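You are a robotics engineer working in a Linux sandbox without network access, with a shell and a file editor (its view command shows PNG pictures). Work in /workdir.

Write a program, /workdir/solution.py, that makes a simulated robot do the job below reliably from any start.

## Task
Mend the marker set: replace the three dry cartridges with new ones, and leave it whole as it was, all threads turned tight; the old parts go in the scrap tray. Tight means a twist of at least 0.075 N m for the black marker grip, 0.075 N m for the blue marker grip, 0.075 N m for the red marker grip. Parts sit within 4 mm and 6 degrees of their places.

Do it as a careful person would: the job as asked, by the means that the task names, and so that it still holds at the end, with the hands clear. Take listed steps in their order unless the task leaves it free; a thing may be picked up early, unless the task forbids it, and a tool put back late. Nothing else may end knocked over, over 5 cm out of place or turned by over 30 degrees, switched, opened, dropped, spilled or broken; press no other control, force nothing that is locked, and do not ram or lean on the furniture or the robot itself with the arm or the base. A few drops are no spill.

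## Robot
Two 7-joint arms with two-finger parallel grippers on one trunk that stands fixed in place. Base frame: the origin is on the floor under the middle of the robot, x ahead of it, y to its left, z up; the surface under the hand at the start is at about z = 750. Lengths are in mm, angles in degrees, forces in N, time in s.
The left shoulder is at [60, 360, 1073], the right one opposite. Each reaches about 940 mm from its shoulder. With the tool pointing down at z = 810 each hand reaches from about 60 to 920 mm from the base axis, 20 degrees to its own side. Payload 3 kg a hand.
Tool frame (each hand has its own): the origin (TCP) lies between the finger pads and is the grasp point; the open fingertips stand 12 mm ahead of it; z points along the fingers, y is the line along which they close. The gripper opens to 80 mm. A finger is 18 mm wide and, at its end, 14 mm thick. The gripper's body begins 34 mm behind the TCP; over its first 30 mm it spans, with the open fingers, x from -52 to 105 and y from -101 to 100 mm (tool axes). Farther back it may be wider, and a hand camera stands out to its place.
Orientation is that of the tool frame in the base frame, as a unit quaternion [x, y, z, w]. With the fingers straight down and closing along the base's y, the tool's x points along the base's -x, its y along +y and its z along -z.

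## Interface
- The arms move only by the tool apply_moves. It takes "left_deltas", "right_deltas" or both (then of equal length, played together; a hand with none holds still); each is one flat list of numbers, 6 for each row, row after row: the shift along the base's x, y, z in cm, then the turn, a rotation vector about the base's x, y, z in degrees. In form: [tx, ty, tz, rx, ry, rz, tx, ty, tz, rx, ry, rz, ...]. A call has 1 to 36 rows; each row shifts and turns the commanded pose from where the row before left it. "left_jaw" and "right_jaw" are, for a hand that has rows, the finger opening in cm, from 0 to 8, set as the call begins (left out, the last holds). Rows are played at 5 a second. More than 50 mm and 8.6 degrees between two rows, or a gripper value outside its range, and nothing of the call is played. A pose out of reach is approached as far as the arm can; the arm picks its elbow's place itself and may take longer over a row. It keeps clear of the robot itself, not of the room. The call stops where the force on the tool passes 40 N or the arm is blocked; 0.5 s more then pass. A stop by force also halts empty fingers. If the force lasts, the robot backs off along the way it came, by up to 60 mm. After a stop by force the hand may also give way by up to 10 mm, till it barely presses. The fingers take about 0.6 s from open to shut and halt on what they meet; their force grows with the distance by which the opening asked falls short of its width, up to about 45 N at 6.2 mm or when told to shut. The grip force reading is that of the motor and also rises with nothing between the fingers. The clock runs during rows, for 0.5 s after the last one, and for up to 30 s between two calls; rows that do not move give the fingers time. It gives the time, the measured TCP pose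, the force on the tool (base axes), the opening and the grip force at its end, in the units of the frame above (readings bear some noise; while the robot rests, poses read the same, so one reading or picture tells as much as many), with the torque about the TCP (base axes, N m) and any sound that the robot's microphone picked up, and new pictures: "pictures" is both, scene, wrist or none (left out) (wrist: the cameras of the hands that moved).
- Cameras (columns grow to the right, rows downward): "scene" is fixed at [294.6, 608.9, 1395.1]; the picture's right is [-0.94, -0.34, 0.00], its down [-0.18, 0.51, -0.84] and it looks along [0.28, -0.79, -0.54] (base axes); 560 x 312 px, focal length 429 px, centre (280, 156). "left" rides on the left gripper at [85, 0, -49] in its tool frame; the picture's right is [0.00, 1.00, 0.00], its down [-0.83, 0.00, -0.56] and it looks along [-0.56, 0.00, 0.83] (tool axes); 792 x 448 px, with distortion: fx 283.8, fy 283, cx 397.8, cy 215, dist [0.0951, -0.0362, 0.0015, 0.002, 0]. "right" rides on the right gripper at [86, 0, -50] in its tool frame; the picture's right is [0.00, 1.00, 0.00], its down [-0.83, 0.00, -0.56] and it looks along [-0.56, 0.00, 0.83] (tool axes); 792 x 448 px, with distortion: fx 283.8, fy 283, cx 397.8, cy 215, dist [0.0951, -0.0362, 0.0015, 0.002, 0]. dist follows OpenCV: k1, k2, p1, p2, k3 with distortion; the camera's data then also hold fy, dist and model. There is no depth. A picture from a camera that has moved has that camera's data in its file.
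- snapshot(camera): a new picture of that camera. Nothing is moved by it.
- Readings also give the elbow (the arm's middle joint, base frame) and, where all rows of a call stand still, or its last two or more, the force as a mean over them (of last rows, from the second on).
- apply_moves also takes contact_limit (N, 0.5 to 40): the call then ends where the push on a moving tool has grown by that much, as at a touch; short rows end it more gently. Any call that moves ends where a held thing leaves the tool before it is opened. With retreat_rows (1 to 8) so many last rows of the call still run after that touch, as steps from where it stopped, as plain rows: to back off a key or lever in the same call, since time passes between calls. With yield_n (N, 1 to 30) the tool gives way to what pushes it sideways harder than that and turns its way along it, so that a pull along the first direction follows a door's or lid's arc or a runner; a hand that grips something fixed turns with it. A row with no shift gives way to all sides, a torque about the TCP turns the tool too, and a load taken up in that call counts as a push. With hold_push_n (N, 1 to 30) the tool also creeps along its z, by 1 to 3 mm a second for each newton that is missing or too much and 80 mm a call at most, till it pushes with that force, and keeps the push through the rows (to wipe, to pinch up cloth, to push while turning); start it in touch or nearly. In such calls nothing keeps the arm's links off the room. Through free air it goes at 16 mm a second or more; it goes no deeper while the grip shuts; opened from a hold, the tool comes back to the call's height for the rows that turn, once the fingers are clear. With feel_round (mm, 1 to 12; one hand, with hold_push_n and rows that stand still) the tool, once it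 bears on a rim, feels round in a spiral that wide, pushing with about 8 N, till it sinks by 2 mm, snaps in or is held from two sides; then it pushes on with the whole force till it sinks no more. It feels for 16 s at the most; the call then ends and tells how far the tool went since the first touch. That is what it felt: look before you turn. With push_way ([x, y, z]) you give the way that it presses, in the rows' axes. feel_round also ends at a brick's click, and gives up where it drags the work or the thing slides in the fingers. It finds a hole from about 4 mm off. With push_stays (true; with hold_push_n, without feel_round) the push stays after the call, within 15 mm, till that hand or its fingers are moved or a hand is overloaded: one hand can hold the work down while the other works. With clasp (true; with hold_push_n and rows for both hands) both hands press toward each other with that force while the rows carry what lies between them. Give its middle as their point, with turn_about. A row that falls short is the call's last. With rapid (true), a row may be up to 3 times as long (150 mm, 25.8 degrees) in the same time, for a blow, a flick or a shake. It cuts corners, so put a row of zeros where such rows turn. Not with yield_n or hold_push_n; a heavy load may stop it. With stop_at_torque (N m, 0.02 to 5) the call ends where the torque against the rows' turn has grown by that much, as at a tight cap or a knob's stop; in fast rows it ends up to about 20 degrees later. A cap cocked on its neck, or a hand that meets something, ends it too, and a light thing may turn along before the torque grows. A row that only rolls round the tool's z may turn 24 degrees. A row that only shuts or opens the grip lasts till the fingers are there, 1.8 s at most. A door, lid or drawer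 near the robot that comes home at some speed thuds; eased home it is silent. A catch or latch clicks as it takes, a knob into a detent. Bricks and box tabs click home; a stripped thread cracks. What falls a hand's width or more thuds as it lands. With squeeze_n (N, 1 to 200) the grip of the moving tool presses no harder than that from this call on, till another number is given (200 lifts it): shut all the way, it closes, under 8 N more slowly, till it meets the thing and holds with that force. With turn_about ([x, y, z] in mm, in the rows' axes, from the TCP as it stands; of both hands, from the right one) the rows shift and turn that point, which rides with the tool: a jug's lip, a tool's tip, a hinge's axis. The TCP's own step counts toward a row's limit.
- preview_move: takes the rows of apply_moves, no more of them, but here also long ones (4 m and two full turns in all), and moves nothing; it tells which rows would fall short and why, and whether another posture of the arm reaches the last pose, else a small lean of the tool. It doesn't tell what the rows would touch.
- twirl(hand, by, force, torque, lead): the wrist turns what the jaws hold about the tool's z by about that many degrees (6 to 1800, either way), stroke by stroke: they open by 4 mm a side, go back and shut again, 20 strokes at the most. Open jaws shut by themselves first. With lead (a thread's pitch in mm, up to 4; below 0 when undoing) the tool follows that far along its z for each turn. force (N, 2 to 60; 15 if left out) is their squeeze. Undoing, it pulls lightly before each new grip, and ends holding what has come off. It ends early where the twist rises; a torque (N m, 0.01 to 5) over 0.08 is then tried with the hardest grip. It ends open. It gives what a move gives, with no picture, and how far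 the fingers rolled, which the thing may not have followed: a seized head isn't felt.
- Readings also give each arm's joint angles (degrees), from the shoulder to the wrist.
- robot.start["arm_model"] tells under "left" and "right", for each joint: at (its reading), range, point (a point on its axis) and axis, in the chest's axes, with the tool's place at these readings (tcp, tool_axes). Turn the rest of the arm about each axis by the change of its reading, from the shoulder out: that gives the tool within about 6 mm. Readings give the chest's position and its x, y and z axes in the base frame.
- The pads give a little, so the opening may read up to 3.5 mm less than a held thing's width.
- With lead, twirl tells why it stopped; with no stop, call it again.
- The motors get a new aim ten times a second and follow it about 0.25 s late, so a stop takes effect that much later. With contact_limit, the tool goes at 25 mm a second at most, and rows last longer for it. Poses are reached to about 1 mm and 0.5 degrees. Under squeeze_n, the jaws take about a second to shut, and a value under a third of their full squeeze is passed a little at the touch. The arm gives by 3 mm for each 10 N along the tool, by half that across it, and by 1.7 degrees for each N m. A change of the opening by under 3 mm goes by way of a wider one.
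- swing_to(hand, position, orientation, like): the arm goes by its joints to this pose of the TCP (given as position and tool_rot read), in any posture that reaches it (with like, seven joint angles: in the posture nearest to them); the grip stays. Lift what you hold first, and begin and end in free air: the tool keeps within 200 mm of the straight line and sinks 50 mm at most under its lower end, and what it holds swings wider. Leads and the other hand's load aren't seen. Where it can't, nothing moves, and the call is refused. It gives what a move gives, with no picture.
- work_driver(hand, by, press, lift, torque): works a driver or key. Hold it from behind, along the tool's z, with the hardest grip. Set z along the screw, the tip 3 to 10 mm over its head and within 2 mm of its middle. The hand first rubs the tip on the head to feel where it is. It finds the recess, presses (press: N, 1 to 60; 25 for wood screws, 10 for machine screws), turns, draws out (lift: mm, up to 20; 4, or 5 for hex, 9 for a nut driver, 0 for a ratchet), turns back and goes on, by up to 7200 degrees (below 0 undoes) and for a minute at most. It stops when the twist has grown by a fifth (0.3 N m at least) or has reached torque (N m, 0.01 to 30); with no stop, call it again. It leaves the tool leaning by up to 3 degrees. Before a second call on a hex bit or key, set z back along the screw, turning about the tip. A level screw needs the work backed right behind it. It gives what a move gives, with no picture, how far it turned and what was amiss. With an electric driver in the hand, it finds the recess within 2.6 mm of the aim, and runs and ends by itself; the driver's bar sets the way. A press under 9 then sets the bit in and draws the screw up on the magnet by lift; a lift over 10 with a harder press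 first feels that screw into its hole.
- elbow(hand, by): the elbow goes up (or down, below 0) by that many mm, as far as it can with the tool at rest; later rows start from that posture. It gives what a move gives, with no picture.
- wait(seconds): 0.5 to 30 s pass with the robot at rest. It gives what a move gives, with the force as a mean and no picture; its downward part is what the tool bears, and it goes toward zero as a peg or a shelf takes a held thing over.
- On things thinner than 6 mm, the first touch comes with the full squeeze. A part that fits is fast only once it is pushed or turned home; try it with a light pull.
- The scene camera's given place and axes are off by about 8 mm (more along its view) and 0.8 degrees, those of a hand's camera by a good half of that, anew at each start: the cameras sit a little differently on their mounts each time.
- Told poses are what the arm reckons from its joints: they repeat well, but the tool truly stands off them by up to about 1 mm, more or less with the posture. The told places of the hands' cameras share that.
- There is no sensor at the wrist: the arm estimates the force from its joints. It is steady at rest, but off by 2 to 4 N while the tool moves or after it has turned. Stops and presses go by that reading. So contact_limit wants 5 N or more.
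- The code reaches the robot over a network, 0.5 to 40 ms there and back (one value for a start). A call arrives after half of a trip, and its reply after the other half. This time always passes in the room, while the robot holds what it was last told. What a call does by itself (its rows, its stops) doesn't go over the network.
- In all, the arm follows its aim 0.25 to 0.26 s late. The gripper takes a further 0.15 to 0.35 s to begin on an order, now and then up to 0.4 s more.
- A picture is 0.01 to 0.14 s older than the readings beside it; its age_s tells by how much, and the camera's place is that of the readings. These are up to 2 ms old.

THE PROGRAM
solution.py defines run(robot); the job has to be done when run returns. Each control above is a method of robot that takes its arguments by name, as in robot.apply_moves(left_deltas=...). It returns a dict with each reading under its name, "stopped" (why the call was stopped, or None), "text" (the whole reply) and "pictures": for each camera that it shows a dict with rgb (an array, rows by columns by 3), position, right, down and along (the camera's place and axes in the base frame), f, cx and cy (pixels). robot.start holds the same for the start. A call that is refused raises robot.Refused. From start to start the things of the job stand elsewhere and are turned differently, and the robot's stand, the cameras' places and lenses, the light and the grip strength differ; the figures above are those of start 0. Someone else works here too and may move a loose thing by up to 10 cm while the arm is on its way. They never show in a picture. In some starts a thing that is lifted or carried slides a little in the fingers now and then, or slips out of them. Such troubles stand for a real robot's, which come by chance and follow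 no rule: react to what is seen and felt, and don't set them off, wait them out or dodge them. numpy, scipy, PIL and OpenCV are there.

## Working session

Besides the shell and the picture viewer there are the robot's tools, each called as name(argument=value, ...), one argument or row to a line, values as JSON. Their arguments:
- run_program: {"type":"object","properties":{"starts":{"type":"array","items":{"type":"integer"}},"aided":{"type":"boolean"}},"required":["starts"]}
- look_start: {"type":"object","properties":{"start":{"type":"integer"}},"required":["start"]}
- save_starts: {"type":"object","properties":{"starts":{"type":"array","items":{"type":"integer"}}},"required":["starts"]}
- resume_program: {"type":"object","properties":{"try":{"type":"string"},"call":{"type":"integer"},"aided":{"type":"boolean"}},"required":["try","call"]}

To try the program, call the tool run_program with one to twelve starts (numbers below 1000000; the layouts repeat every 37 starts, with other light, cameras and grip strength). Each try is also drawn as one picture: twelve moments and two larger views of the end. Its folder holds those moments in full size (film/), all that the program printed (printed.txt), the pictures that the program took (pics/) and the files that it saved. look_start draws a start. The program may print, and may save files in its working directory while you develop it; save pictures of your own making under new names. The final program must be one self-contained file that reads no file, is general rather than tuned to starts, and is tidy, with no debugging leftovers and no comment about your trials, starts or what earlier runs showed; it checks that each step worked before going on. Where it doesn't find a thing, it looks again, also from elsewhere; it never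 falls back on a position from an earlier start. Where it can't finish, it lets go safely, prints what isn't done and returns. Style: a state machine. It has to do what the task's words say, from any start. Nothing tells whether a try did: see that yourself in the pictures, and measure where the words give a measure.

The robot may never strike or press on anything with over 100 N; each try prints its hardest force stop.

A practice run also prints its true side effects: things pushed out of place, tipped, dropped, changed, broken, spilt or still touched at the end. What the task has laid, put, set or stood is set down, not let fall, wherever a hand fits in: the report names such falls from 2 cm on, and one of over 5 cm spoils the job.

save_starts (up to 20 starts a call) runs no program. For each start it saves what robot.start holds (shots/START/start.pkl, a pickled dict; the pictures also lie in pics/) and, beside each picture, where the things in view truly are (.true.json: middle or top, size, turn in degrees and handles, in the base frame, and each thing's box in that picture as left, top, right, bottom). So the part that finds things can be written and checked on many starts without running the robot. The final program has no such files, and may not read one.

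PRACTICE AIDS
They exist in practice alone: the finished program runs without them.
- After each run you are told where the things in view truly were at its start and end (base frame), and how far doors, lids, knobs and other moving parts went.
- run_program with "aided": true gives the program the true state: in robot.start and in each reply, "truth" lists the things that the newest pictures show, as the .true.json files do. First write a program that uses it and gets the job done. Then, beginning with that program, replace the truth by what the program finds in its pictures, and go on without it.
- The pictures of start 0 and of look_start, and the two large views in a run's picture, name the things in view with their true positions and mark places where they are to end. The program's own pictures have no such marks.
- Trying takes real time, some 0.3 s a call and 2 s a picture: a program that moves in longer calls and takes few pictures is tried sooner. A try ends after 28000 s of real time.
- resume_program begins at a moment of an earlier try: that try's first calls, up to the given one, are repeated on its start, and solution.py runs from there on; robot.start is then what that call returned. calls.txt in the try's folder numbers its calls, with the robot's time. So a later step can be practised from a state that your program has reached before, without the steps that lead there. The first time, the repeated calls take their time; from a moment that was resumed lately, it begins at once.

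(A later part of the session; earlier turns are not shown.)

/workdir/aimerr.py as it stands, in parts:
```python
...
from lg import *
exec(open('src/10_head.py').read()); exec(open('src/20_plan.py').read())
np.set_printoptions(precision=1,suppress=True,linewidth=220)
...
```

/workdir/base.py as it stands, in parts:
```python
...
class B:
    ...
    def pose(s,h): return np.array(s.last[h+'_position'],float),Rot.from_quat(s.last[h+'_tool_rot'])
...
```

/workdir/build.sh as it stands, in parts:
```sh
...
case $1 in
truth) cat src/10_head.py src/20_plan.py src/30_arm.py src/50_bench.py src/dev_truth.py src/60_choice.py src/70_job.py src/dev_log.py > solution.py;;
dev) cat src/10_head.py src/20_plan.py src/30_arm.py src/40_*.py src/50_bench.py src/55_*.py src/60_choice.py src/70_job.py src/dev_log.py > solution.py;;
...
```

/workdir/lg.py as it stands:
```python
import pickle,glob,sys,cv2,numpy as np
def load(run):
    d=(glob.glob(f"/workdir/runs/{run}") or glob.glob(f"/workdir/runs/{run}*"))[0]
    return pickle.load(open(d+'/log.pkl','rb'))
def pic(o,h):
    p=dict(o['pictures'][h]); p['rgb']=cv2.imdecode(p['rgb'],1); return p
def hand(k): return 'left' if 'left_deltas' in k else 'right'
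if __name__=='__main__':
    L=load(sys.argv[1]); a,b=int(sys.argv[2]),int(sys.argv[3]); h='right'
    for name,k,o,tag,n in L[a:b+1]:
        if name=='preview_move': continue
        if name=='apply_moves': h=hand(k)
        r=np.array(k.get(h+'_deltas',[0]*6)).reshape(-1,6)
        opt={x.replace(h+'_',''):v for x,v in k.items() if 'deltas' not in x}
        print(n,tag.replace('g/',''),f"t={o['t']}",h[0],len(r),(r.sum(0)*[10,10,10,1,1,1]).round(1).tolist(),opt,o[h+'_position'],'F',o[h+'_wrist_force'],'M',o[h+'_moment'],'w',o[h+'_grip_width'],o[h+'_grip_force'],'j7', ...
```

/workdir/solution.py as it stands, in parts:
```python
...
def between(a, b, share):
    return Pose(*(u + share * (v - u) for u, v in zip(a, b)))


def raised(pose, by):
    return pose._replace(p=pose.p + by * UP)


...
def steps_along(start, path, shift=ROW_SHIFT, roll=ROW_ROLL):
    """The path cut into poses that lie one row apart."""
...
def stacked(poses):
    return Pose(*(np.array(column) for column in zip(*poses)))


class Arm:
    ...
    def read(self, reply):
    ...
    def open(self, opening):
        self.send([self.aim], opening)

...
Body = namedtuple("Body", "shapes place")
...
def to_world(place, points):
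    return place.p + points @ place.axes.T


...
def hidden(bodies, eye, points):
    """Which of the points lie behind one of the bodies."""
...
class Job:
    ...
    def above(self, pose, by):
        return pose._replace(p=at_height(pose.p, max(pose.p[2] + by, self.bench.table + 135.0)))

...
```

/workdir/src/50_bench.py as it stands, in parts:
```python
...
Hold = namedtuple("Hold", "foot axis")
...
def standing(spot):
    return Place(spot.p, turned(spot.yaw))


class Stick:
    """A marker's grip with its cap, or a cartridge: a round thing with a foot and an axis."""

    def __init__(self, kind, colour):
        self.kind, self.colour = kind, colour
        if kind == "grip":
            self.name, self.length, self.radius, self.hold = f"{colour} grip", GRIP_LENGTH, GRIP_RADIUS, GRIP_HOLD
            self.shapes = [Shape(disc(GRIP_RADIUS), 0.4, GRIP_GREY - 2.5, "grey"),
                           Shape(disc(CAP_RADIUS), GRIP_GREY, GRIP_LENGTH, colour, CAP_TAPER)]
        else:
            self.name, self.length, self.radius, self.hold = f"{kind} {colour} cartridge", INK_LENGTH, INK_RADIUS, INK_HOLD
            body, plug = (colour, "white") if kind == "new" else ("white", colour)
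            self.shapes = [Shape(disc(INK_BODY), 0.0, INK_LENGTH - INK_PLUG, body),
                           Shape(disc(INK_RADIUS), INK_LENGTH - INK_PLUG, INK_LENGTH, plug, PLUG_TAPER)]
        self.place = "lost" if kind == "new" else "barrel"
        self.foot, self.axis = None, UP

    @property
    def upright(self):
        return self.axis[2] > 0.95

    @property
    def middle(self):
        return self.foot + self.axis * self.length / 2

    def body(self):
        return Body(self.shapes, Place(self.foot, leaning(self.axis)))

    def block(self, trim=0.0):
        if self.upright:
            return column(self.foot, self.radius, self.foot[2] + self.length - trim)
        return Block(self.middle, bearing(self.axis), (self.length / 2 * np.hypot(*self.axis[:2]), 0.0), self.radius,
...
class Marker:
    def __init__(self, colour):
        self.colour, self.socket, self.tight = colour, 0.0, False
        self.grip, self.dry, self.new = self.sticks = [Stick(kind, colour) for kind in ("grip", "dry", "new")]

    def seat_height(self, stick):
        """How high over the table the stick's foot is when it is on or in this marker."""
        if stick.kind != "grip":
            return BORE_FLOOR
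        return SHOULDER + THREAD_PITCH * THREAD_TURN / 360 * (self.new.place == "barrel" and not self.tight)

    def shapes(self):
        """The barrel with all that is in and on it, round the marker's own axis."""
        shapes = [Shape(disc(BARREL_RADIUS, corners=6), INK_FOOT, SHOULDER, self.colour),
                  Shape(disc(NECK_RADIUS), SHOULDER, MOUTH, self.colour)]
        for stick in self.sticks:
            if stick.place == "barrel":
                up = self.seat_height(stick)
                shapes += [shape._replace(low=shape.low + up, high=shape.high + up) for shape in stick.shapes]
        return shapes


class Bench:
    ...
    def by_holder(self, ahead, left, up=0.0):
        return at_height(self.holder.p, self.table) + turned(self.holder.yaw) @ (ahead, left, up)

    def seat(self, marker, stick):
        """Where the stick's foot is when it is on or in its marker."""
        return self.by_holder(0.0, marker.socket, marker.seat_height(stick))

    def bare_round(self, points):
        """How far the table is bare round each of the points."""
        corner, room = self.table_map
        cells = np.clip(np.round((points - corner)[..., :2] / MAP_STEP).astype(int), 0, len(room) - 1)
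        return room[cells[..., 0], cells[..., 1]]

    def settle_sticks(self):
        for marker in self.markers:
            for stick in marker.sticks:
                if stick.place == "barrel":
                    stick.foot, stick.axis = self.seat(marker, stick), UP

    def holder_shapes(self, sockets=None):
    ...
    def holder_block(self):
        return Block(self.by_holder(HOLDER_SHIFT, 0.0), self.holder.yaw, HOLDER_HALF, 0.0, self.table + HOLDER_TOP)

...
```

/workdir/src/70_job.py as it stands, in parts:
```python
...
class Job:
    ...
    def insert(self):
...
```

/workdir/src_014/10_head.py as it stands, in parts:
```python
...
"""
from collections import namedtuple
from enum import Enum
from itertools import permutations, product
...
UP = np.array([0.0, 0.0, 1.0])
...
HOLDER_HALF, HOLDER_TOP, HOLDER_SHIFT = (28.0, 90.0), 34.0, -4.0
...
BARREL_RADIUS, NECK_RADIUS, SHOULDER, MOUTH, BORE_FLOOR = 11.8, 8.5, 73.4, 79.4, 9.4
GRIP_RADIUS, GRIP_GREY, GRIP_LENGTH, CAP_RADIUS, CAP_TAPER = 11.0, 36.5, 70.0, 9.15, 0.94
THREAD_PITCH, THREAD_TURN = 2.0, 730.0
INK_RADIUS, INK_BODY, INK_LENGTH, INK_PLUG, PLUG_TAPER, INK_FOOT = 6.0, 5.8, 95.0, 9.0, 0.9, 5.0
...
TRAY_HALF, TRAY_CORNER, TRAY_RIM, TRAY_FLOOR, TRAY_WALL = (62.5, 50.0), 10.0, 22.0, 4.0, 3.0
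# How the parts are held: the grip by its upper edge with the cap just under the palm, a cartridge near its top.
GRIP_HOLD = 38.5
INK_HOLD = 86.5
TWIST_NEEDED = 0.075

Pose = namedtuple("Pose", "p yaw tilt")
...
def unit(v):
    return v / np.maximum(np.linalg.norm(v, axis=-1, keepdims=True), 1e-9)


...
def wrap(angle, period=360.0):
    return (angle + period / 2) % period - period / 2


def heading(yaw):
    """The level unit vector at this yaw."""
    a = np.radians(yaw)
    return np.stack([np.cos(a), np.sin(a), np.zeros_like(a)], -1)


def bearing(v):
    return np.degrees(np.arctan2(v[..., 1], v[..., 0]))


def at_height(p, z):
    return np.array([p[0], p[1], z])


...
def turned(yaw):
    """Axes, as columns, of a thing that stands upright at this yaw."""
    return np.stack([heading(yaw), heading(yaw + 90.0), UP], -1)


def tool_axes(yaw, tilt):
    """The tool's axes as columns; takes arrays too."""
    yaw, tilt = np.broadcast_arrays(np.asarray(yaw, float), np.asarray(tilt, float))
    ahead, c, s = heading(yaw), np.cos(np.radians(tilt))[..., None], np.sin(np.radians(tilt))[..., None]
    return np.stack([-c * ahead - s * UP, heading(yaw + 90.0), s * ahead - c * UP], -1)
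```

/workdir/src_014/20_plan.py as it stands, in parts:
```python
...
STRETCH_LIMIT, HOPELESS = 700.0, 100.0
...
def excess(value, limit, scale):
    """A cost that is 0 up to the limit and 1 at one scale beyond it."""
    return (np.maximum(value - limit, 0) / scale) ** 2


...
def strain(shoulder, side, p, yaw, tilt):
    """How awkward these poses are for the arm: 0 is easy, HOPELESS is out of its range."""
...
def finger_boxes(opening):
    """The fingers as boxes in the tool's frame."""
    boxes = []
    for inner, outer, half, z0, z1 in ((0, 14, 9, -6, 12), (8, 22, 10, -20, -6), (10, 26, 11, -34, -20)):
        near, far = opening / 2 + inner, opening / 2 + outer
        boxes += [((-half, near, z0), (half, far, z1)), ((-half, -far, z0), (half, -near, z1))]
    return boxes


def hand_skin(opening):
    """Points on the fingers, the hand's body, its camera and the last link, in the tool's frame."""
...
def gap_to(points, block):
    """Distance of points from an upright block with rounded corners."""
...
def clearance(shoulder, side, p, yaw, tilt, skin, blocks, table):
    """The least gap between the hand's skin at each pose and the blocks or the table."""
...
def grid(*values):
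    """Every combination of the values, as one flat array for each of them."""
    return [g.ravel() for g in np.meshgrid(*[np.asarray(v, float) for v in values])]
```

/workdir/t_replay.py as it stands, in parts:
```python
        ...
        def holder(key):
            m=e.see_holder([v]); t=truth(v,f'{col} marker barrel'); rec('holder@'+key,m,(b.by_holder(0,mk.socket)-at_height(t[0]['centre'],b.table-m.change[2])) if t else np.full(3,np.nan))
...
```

```bash
cd /workdir; python3 - <<'E'
from lg import *
for run in ('016_start24','016_start20'):
  L=load(run)
  for name,k,o,tag,n in L:
    if 'red:tighten' in tag and name!='preview_move':
        if name=='apply_moves': h=hand(k)
        r=np.array(k.get(h+'_deltas',[0]*6)).reshape(-1,6)
        print(n,tag[12:],o['t'],len(r),(r.sum(0)*[10,10,10,1,1,1]).round(0)[[2,5]].tolist(),o[h+'_position'],o[h+'_wrist_force'],o[h+'_moment'][2],o[h+'_grip_width'],(o['stopped'] or '')[:150])
E
head -c 1500 runs/014_start1/printed.txt; python3 - <<'E'
import sys; sys.path.insert(0,'/workdir')
from lg import *
L=load('014_start1')
for th in L[0][2]['truth']: print(th)
E
```

```text
334 take/approach/use/travel/try_travel/move 601.0 18 [87.0, 40.0] [619.9, 511.5, 1008.8] [0.1, 0.0, -1.3] -0.07 33.4 
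336 take/approach/try_travel/move 607.7 30 [-88.0, 201.0] [676.3, -61.7, 923.5] [0.2, 0.5, -1.1] -0.04 32.8 
337 take/find/look 608.4 1 [-0.0, -0.0] [676.9, -63.1, 922.7] [-0.3, 0.3, -0.9] -0.05 32.8 
338 take/move 609.2 1 [-8.0, -0.0] [676.8, -65.2, 914.3] [1.5, 1.4, -1.4] -0.03 32.8 
339 take/feel 611.8 5 [-50.0, 0.0] [676.6, -65.2, 864.8] [-3.1, 0.3, 0.9] 0.03 32.8 
340 take 613.3 2 [0.0, 0.0] [676.5, -64.9, 864.9] [-2.4, -0.9, 1.2] 0.03 21.6 
341 screw 616.2 12 [-1.0, -260.0] [677.4, -64.8, 864.0] [-3.7, 0.0, 1.9] -0.82 21.3 
342 screw 617.3 1 [0.0, 0.0] [677.4, -64.8, 864.0] [-4.2, -0.9, 2.3] -0.9 33.4 
343 screw 620.2 12 [0.0, 260.0] [676.7, -65.1, 864.0] [-2.9, -0.6, 2.0] 0.04 33.4 
344 screw 622.8 2 [0.0, 0.0] [676.8, -65.5, 863.9] [-1.1, -0.2, -0.1] 0.03 21.1 
345 screw 625.7 12 [-1.0, -260.0] [677.3, -64.9, 862.9] [-4.9, 0.0, 2.4] -0.74 21.1 
346 screw 626.8 1 [0.0, 0.0] [677.2, -64.8, 862.9] [-4.3, 0.1, 1.2] -0.75 33.0 
347 screw 629.7 12 [0.0, 260.0] [676.5, -65.0, 863.1] [-3.0, 0.3, 2.3] 0.0 33.0 
348 screw 631.6 2 [0.0, 0.0] [676.5, -65.1, 862.3] [-2.6, 0.5, 0.8] -0.09 21.6 
349 screw 634.6 12 [-1.0, -260.0] [676.7, -65.9, 861.5] [-6.0, -3.3, 0.9] -0.56 21.1 
350  636.1 1 [0.0, 0.0] [676.8, -65.2, 861.6] [-3.3, -1.2, 1.9] -0.79 33.0 
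351  637.8 6 [0.0, 130.0] [676.8, -64.8, 861.7] [-2.9, -0.6, 1.3] -0.28 33.0 
352  650.1 1 [0, 0] [676.1, -64.7, 861.4] [-1.9, -0.2, 1.0] -0.38 33.2 the twist at the wrist rose to the torque asked for
353  652.7 2 [0.0, 0.0] [676.1, -64.7, 861.4] [-1.8, 0.0, 0.3] -0.39 21.8 
354  653.5 1 [0.0, 3.0] [676.0, -64.5, 861.4] [-3.2, -0.6, 0.5] -0.33 21.8 
355  654.6 1 [0.0, 0.0] [676.0, -64.6, 861.4] [-3.2, -0.5, 0.6] -0.33 32.8 
356 move 655.5 2 [60.0, 0.0] [676.4, -65.2, 921.3] [-2.1, -0.7, 0.9] -0.41 32.8 
357 find/look 656.2 1 [0.0, 0.0] [676.6, -65.1, 921.4] [-2.5, -0.2, 0.8] -0.34 32.8 
333 take/approach/use/travel/try_travel/move 585.0 18 [88.0, 40.0] [620.9, 510.6, 1009.9] [2.3, -2.2, 2.0] -0.11 33.4 
335 take/approach/try_travel/move 591.7 30 [-87.0, 203.0] [628.2, -62.2, 923.2] [-0.2, -0.4, 1.1] -0.03 32.8 
336 take/find/look 592.4 1 [-0.0, -0.0] [629.4, -62.1, 924.1] [1.2, -0.1, 0.0] -0.04 32.8 
337 take/move 593.3 1 [-9.0, -0.0] [627.8, -62.8, 913.6] [0.9, 0.6, 0.5] 0.05 32.8 
338 take/feel 595.8 5 [-50.0, 0.0] [628.4, -63.2, 864.2] [-0.4, 0.5, -0.4] -0.03 32.8 
339 take 597.5 2 [0.0, 0.0] [628.3, -62.7, 864.5] [-0.1, 0.5, 0.0] -0.05 21.6 
340 screw 600.6 12 [-1.0, -260.0] [627.9, -63.4, 863.5] [4.2, -4.5, 1.9] -0.06 21.4 
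341 screw 602.0 1 [0.0, 0.0] [628.1, -63.5, 863.2] [4.4, -5.5, 0.3] -0.12 33.6 
342 screw 605.0 12 [0.0, 260.0] [627.5, -62.5, 863.1] [-0.3, 0.4, -2.2] -0.1 33.6 
343 screw 606.5 2 [0.0, 0.0] [627.9, -63.4, 862.4] [0.2, -1.3, -2.1] -0.07 21.2 
344 screw 609.4 12 [-1.0, -260.0] [628.5, -63.3, 861.6] [6.3, -5.6, 1.0] -0.14 21.2 
345 screw 610.5 1 [0.0, 0.0] [628.6, -63.2, 861.6] [5.4, -5.2, 1.3] -0.23 33.2 
346 screw 613.5 12 [0.0, 260.0] [628.0, -63.4, 861.2] [-0.6, -1.5, -1.8] -0.11 33.2 
347 screw 615.2 2 [0.0, 0.0] [628.1, -63.6, 861.7] [0.4, -0.5, -2.1] -0.06 21.6 
348 screw 618.2 12 [-1.0, -260.0] [628.5, -63.7, 861.1] [7.6, -3.4, 2.1] -0.07 21.2 
349  619.6 1 [0.0, 0.0] [628.2, -62.9, 860.1] [5.4, -4.2, 2.7] -0.17 33.2 
350  621.3 6 [0.0, 130.0] [627.9, -62.5, 860.4] [-0.6, -2.2, -1.5] -0.15 33.2 
351  634.1 1 [0, 0] [628.3, -63.0, 860.2] [1.8, -1.4, -0.5] -0.17 34.4 the twist at the wrist rose to the torque asked for
352  636.4 2 [0.0, 0.0] [628.3, -63.0, 860.2] [1.6, -1.6, 0.1] -0.14 21.8 
353  637.1 1 [0.0, 3.0] [628.3, -63.0, 860.2] [1.8, -1.1, -0.2] -0.13 21.8 
354  638.3 1 [0.0, 0.0] [628.3, -63.0, 860.2] [1.2, -1.1, -0.2] -0.14 32.8 
355 move 639.2 2 [60.0, 0.0] [628.2, -63.1, 920.5] [-0.2, -1.5, -1.6] -0.1 32.8 
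356 find/look 640.0 1 [0.0, 0.0] [628.3, -63.1, 920.6] [-0.3, -1.6, -1.7] -0.12 32.8 
SURV.#0 UNSC.red#30 PARK.red#52 UNSC.blu#62 PARK.blu#83 UNSC.bla#93 PARK.bla#111 PULL.red#121 SCRA.red#131 PULL.blu#141 SCRA.blu#149 PULL.bla#159 SCRA.bla#167 FETC.red#177 INSE.red#188 FETC.blu#198 INSE.blu#206 FETC.bla#216 INSE.bla#224 PICK.red#234 FIT.red#243 TIGH.red#252 PICK.blu#275 FIT.blu#285 TIGH.blu#294 PICK.bla#317 FIT.bla#323 TIGH.bla#332 INSP.bla#355 calls 359 robot time 590.5 real 540 cpu 13
{'name': 'black marker barrel', 'centre': [729.0, 103.0, 792.0], 'size': [20.0, 24.0, 74.0], 'yaw': -90.0, 'tilt': 0, 'foot_top_z': [755.0, 829.0]}
{'name': 'ink cartridge', 'centre': [803.0, 63.0, 802.0], 'size': [12.0, 12.0, 95.0], 'yaw': -104.0, 'tilt': 0, 'foot_top_z': [755.0, 850.0]}
{'name': 'blue marker barrel', 'centre': [729.0, 45.0, 792.0], 'size': [20.0, 24.0, 74.0], 'yaw': -90.0, 'tilt': 0, 'foot_top_z': [755.0, 829.0]}
{'name': 'ink cartridge', 'centre': [823.0, 146.0, 802.0], 'size': [12.0, 12.0, 95.0], 'yaw': -104.0, 'tilt': 0, 'foot_top_z': [755.0, 850.0]}
{'name': 'red marker barrel', 'centre': [729.0, -13.0, 792.0], 'size': [20.0, 24.0, 74.0], 'yaw': -90.0, 'tilt': 0, 'foot_top_z': [755.0, 829.0]}
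{'name': 'ink cartridge', 'centre': [813.0, 104.0, 802.0], 'size': [12.0, 12.0, 95.0], 'yaw': -104.0, 'tilt': 0, 'foot_top_z': [755.0, 850.0]}
{'name': 'black marker grip', 'centre': [729.0, 103.0, 854.0], 'size': [22.0, 22.0, 61.0], 'yaw': -90.0, 'tilt': 0, 'foot_top_z': [823.0, 884.0]}
{'name': 'black marker cap', 'centre': [729.0, 103.0, 876.0], 'size': [18.0, 18.0, 34.0], 'yaw': -90.0, 'tilt': 0, 'foot_top_z': [860.0, 893.0]}
{'name': 'blue marker grip', 'centre': [729.0, 45.0, 854.0], 'size': [22.0, 22.0, 61.0], 'yaw': -90.0, 'tilt': 0, 'foot_top_z': [823.0, 884.0]}
{'name': 'blue marker cap', 'centre': [729.0, 45.0, 876.0], 'size': [18.0, 18.0, 34.0], 'yaw': -90.0, 'tilt': 0, 'foot_top_z': [860.0, 893.0]}
{'name': 'red marker grip', 'centre': [729.0, -13.0, 854.0], 'size': [22.0, 22.0, 61.0], 'yaw': -90.0, 'tilt': 0, 'foot_top_z': [823.0, 884.0]}
{'name': 'red marker cap', 'centre': [729.0, -13.0, 876.0], 'size': [18.0, 18.0, 34.0], 'yaw': -90.0, 'tilt': 0, 'foot_top_z': [860.0, 893.0]}
{'name': 'scrap tray', 'top': [864.0, -56.0, 754.0], 'size': [119.0, 94.0], 'yaw': -89.0}
{'name': 'refill holder', 'centre': [725.0, 45.0, 767.0], 'size': [180.0, 56.0, 34.0], 'yaw': -90.0, 'tilt': 0, 'foot_top_z': [750.0, 784.0]}
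```

```bash
cd /workdir; cp -r src src_016; cp solution.py solution_dev_016.py
python3 - <<'E'
import re
def sub(path, old, new, count=1):
    s=open(path).read()
    assert s.count(old)>=1, (path, old)
    assert count!=1 or s.count(old)==1, (path, old, s.count(old))
    open(path,'w').write(s.replace(old,new))
H='src/10_head.py'
sub(H,"from collections import namedtuple\n","from collections import Counter, namedtuple\nfrom contextlib import suppress\n")
sub(H,"""GRIP_HOLD = 38.5
INK_HOLD = 86.5
""","""GRIP_HOLD, LYING_GRIP_HOLD, INK_HOLD = 38.5, 26.0, 86.5
FINGERTIP, FINGER_HALF = 12.0, 9.0
""")
sub(H,"""def at_height(p, z):
    return np.array([p[0], p[1], z])
""","""def at_height(p, z):
    return p * (1.0, 1.0, 0.0) + z * UP
""")
P='src/20_plan.py'
sub(P,"((0, 14, 9, -6, 12), ","((0, 14, FINGER_HALF, -6, FINGERTIP), ")

B='src/50_bench.py'
sub(B,"""    def __init__(self, kind, colour):
        self.kind, self.colour = kind, colour
""","""    def __init__(self, kind, marker):
        self.kind, self.marker, colour = kind, marker, marker.colour
""")
sub(B,"""        self.place = "lost" if kind == "new" else "barrel"
        self.foot, self.axis = None, UP
""","""        self.place = "lost" if kind == "new" else "barrel"
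        self.foot, self.axis, self.given_up = None, UP, False
""")
sub(B,'''    """A marker's grip with its cap, or a cartridge: a round thing with a foot and an axis."""
''','''    """A marker's grip with its cap, or a cartridge: a round thing with a foot and an axis.

    Its place is one of barrel, block, tray, table (anywhere else), hand and lost.
    """
''')
sub(B,"""    def body(self):
        return Body(self.shapes""",'''    @property
    def seat_height(self):
        """How high over the table its foot is when it is on or in its marker."""
        return SHOULDER + self.marker.loose * THREAD_PITCH * THREAD_TURN / 360 if self.kind == "grip" else BORE_FLOOR

    def body(self):
        return Body(self.shapes''')
sub(B,'''        self.colour, self.socket, self.tight = colour, 0.0, False
        self.grip, self.dry, self.new = self.sticks = [Stick(kind, colour) for kind in ("grip", "dry", "new")]

    def seat_height(self, stick):
        """How high over the table the stick's foot is when it is on or in this marker."""
        if stick.kind != "grip":
            return BORE_FLOOR
        return SHOULDER + THREAD_PITCH * THREAD_TURN / 360 * (self.new.place == "barrel" and not self.tight)
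''','''        self.colour, self.socket, self.loose = colour, 0.0, False
        self.grip, self.dry, self.new = self.sticks = [Stick(kind, self) for kind in ("grip", "dry", "new")]
''')
sub(B,"up = self.seat_height(stick)","up = stick.seat_height")
sub(B,'''        return at_height(self.holder.p, self.table) + turned(self.holder.yaw) @ (ahead, left, up)

    def seat(self, marker, stick):
        """Where the stick's foot is when it is on or in its marker."""
        return self.by_holder(0.0, marker.socket, marker.seat_height(stick))
''','''        return to_world(standing(self.holder), np.stack(np.broadcast_arrays(ahead, left, up), -1))

    def seat(self, stick):
        """Where the stick's foot is when it is on or in its marker."""
        return self.by_holder(0.0, stick.marker.socket, stick.seat_height)
''')
sub(B,'''        for marker in self.markers:
            for stick in marker.sticks:
                if stick.place == "barrel":
                    stick.foot, stick.axis = self.seat(marker, stick), UP
''','''        for stick in self.sticks:
            if stick.place == "barrel":
                stick.foot, stick.axis = self.seat(stick), UP
''')
E
cat > src/60_choice.py <<'E'


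# ------------------------------------------------------------------------------------------- choosing poses and routes

YAWS = np.arange(-100.0, 241.0, 10.0)
GRIP_OPENING, INK_OPENING, LET_GO_OPENING = 33.0, 27.0, 20.0
HALF_STROKE, SHOW_HEIGHT = 130.0, 128.0
# The angles between fingers and stick at which it may be taken, each with a cost.
UPRIGHT_ANGLES = {"grip": {0: 0.0},
                  "dry": {-70: 0.0, -62: 0.0, -54: 0.5, -46: 1.0, 25: 1.0, 32: 0.5, 40: 0.0, 48: 0.0},
                  "new": {angle: (angle / 25) ** 2 for angle in range(0, 46, 5)}}
LYING_ANGLES = {"grip": {-68: 1.0, 48: 1.0, 55: 0.0, 62: 0.0, -90: 20.0, 90: 20.0},
                "dry": {-70: 1.0, 55: 2.0, 70: 1.0, -90: 0.0, 90: 0.0},
                "new": {-68: 8.0, 46: 0.0, 52: 1.0, 60: 4.0, -90: 20.0, 90: 20.0}}
Choice = namedtuple("Choice", "cost arm pose hold", defaults=[None])


def held_at(angle, along, beyond=0.0):
    """The hold of a stick that is upright when the hand's tilt equals the angle.

    The TCP is level with the point at along from its foot; its axis passes beyond the TCP, toward the fingertips.
    """
    c, s, _ = heading(angle)
    axis = -np.array([s, 0.0, c])
    return Hold(beyond * np.sign(s) * np.array([-c, 0.0, s]) - along * axis, axis)


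def angle_of(hold):
    return np.degrees(np.arctan2(-hold.axis[0], -hold.axis[2]))


def is_crosswise(hold):
    return abs(angle_of(hold)) > 80.0


def holds_for(stick):
    """The ways to hold the stick, each with a cost.  The fingertips stay above what a lying one rests on."""
    if stick.upright:
        return [(held_at(angle, stick.hold), cost) for angle, cost in UPRIGHT_ANGLES[stick.kind].items()]
    holds = []
    for angle, cost in LYING_ANGLES[stick.kind].items():
        beyond = np.abs(heading(angle)[:2]) @ (FINGER_HALF, FINGERTIP) + 1.0 - stick.radius
        alongs = [LYING_GRIP_HOLD] if stick.kind == "grip" else [INK_HOLD - 3.0] + [60.0, 35.0, 12.0] * (abs(angle) == 90)
        holds += [(held_at(angle, along, beyond), cost + 2.0 * k) for k, along in enumerate(alongs)]
    return holds


def pose_for(hold, foot, yaw, lean=0.0):
    """The pose that brings the held stick's foot there, its top leaning away from the camera's side by lean."""
    tilt = angle_of(hold) - lean + np.zeros_like(yaw)
    return Pose(foot - tool_axes(yaw, tilt) @ hold.foot, yaw, tilt)


def pose_on(stick, hold, yaw):
    """The pose, near this yaw, in which the hand has this hold of the stick where it is."""
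    if stick.upright:
        return pose_for(hold, stick.foot, yaw)
    yaw = yaw + wrap(bearing(stick.axis) - yaw, 180.0)
    return pose_for(hold, stick.foot, yaw, np.degrees(np.arctan2(heading(yaw) @ stick.axis, stick.axis[2])))


def opening_for(stick):
    return GRIP_OPENING if stick.kind == "grip" else INK_OPENING


def stick_skin(stick, hold):
    across = np.cross(hold.axis, (0.0, 1.0, 0.0))
    ring = [stick.radius * (c * across + s * np.array([0.0, 1.0, 0.0])) for c, s, _ in heading(np.arange(0, 360, 45))]
    return np.array([hold.foot + along * hold.axis + r for along in np.linspace(0, stick.length, 9) for r in ring])


def best_of(choices):
    return min(choices, key=lambda choice: choice.cost)


class Planner:
    """Picks the hand and the pose for each step: within easy reach and clear of everything else."""

    def __init__(self, bench, arms):
        self.bench, self.arms, self.refused = bench, arms, []

    def cheapest(self, arm, poses, opening, blocks, lift, extra=0.0, tips=True):
        """The best of these poses for a hand that comes down on it from lift above.

        Without tips, the fingertips may come right down to what is under them.
        """
        cost = np.maximum(arm.strain(poses), arm.strain(raised(poses, lift))) + extra
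        for choice in self.refused:
            alike = (np.abs(poses.yaw - choice.pose.yaw) < 12.0) & (np.abs(poses.tilt - choice.pose.tilt) < 5.0)
            cost += 4 * HOPELESS * (choice.arm is arm) * alike * (np.linalg.norm(poses.p - choice.pose.p, axis=-1) < 30.0)
        near, skin = np.flatnonzero(cost < HOPELESS), hand_skin(opening)
        if len(near):
            gap = arm.clearance(Pose(*(v[near] for v in poses)), skin[tips | (skin[:, 2] < 1.0)], blocks, self.bench.table)
            cost[near] += excess(12, gap, 4) + excess(4, gap, 0.25)
        best = np.argmin(cost)
        return Choice(cost[best], arm, Pose(*(v[best] for v in poses)))

    def seating(self, arm, stick, hold):
        """The best pose that puts the held stick into or onto its marker."""
        grip = stick.kind == "grip"
        poses = pose_for(hold, self.bench.seat(stick), arm.side * YAWS)
        blocks = self.bench.blocks(skip=stick.marker.sticks if grip else [stick], trim=8.0 * grip)
        return self.cheapest(arm, poses, GRIP_OPENING if grip else LET_GO_OPENING, blocks, 50.0 if grip else 100.0)

    def screwing(self, grip, way):
        """The start of a stroke that has the middle of the wrist's range half way: way 1 undoes, -1 tightens."""
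        p, choices = grip.foot + GRIP_HOLD * UP, []
        for arm in self.arms:
            middle = Pose(p, bearing(p - arm.shoulder) + 45.0 * arm.side, 0.0)
            cost = float(arm.strain(raised(middle, 60.0))) + np.linalg.norm(p - arm.shoulder) / 1000
            cost += 4 * HOPELESS * any(choice.arm is arm for choice in self.refused)
            choices.append(Choice(cost, arm, middle._replace(yaw=middle.yaw - way * HALF_STROKE), held_at(0.0, GRIP_HOLD)))
        return best_of(choices)

    def showing(self, arm, pose, hold):
        """A pose like this one, above everything, from which the held stick's foot shows against the holder's top."""
        bench, axes = self.bench, tool_axes(*pose[1:])
        to_eye = axes @ (arm.eye - hold.foot - 8.0 * hold.axis)
        patch = np.array([(x, y, 0.0) for x in (-12, 0, 12) for y in (-12, 0, 12)])
        bodies, options = bench.bodies(), []
        for spot in bench.by_holder(*grid(np.arange(-20, 13, 8), np.arange(-77, 78, 7)), HOLDER_TOP):
            eye = spot + to_eye * (1 + (SHOW_HEIGHT - HOLDER_TOP) / to_eye[2])
            option = pose._replace(p=eye - axes @ arm.eye)
            flaws = hidden(bodies, eye, spot + patch).sum() + np.sum(gap_to(spot + patch - UP, bench.holder_block()) > 0)
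            options.append((flaws + np.linalg.norm((option.p - pose.p)[:2]) / 100 + arm.strain(option) / 5, option))
        return min(options, key=lambda option: option[0])[1]

    def parking(self, arm, grip, hold):
        """The best place to stand the grip: on bare table, if possible just before its marker."""
        bench = self.bench
        ahead, left = grid(np.arange(-100, 121, 4), np.arange(-240, 241, 8))
        feet = bench.by_holder(ahead, left)
        extra = np.hypot((ahead + 60) / 8, (left - 1.4 * grip.marker.socket) / 30) + excess(24, bench.bare_round(feet), 2)
        for block in bench.blocks(skip=[grip]):
            extra += excess(55 if block.radius == GRIP_RADIUS else 26, gap_to(feet, block), 3)
        spot, yaw = grid(np.argsort(extra)[:150], np.arange(-30, 31, 15) + bench.holder.yaw)
        return self.cheapest(arm, pose_for(hold, feet[spot.astype(int)], yaw), GRIP_OPENING,
                             bench.blocks(skip=[grip], trim=8.0), 120.0, extra[spot.astype(int)])

    def laying(self, arm, stick, hold):
        """The best pose that lays the held stick on roomy, bare table, as flat as can be and its top toward the robot."""
        bench, blocks, way = self.bench, self.bench.blocks(skip=[stick]), np.copysign(1.0, angle_of(hold))
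        middles = bench.by_holder(*grid(np.arange(-40, 181, 20), np.arange(-260, 261, 20)), stick.radius)
        extra = excess(stick.length / 2 + 20, bench.bare_round(middles), 5) + arm.strain(Pose(middles, 0.0, 0.0))
        extra += excess(130, np.min([gap_to(at_height(middles, bench.table), block) for block in blocks], 0), 40)
        spot, slope, whole_turns = grid(np.argsort(extra)[:40], (0, 15, 30, 45), (-360, 0, 360))
        middles, extra = middles[spot.astype(int)], extra[spot.astype(int)] + (slope / 10) ** 2
        top = unit(at_height(arm.shoulder - middles, 0.0))
        poses = pose_for(hold, middles - top * stick.length / 2, bearing(way * top) + whole_turns, way * (90.0 - slope))
        return self.cheapest(arm, poses, opening_for(stick), blocks, 120.0, extra, tips=False)

    def scrapping(self, arm, stick, hold):
        """The best pose that lays the held cartridge in the tray, its foot on the floor and its top a little above."""
        tray, way = self.bench.tray, np.sign(angle_of(hold))
        turn, slope, lane = grid(np.arange(-360, 361, 15), (14, 18, 22, 30, 45), np.arange(-27, 28, 9))
        yaw = wrap(tray.yaw, 180.0) + turn
        along, across = np.abs(heading(turn)[:, :2]).T
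        room = np.array(TRAY_HALF) - TRAY_WALL - 5.0
        fits = ((INK_LENGTH / 2 * along + INK_RADIUS * across < room[0])
                & (np.abs(lane) + INK_LENGTH / 2 * across + INK_RADIUS * along < room[1]))
        yaw, slope, lane, across = yaw[fits], slope[fits], lane[fits], across[fits]
        middle = at_height(tray.p, self.bench.table + TRAY_FLOOR + INK_RADIUS) + lane[:, None] * heading(tray.yaw + 90.0)
        half = way * heading(yaw) * INK_LENGTH / 2
        extra = ((slope - 14) / 5) ** 2 + ((27 - np.abs(lane)) / 27) ** 2 + (across / 0.5) ** 2
        for other in self.bench.sticks:
            if other.place == "tray":
                gaps = [gap_to(middle + share * half, other.block()) for share in np.linspace(-1, 1, 7)]
                extra += excess(14, np.maximum(np.min(gaps, axis=0), 0), 2.5)
        poses = pose_for(hold, middle - half + 1.5 * UP, yaw, way * (90.0 - slope))
        return self.cheapest(arm, poses, LET_GO_OPENING, self.bench.blocks(skip=[stick]), 110.0, extra)

    def fetching(self, stick):
        """The best grasp, counting what it then costs to set the stick down."""
        blocks, choices = self.bench.blocks(skip=[stick], trim=8.0 * (stick.kind == "grip" and stick.upright)), []
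        for arm, (hold, extra) in product(self.arms, holds_for(stick)):
            grasp = self.cheapest(arm, pose_on(stick, hold, arm.side * YAWS), opening_for(stick), blocks, 100.0, extra, stick.upright)
            onward = self.scrapping if stick.kind == "dry" else self.laying if is_crosswise(hold) else self.seating
            cost = grasp.cost + (onward(arm, stick, hold).cost if grasp.cost < HOPELESS else 3 * HOPELESS)
            choices.append(Choice(cost, arm, grasp.pose, hold))
        return best_of(choices)

    def routes(self, arm, goal, skin):
        """Ways to the goal, best first: up, across above everything, and down."""
        here, blocks, found = arm.aim, self.bench.blocks() if self.bench.holder else [], []
        inward = unit(at_height(arm.shoulder - (here.p + goal.p) / 2, 0.0))
        for pull, straighten in ((0, False), (70, False), (0, True), (70, True), (150, True)):
            for height in self.bench.table + np.arange(130.0, 400.0, 15.0):
                first, last = (end._replace(p=at_height(end.p, max(end.p[2], height))) for end in (here, goal))
                via = [first._replace(tilt=0.0), last._replace(tilt=0.0)] if straighten else [between(first, last, 0.5)]
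                via = [pose._replace(p=pose.p + pull * inward) for pose in via]
                crossing = stacked([first] + steps_along(first, via + [last], 20.0))
                if arm.clearance(crossing, skin, blocks, self.bench.table + INK_FOOT + INK_LENGTH).min() > 12.0:
                    path = [first, *via, last, goal]
                    poses = steps_along(here, path)
                    found.append((arm.strain(stacked(poses)).max() + 0.15 * len(poses), path))
                    break
        return [path for _, path in sorted(found, key=lambda route: route[0])]
E
```

```text
(no output)
```

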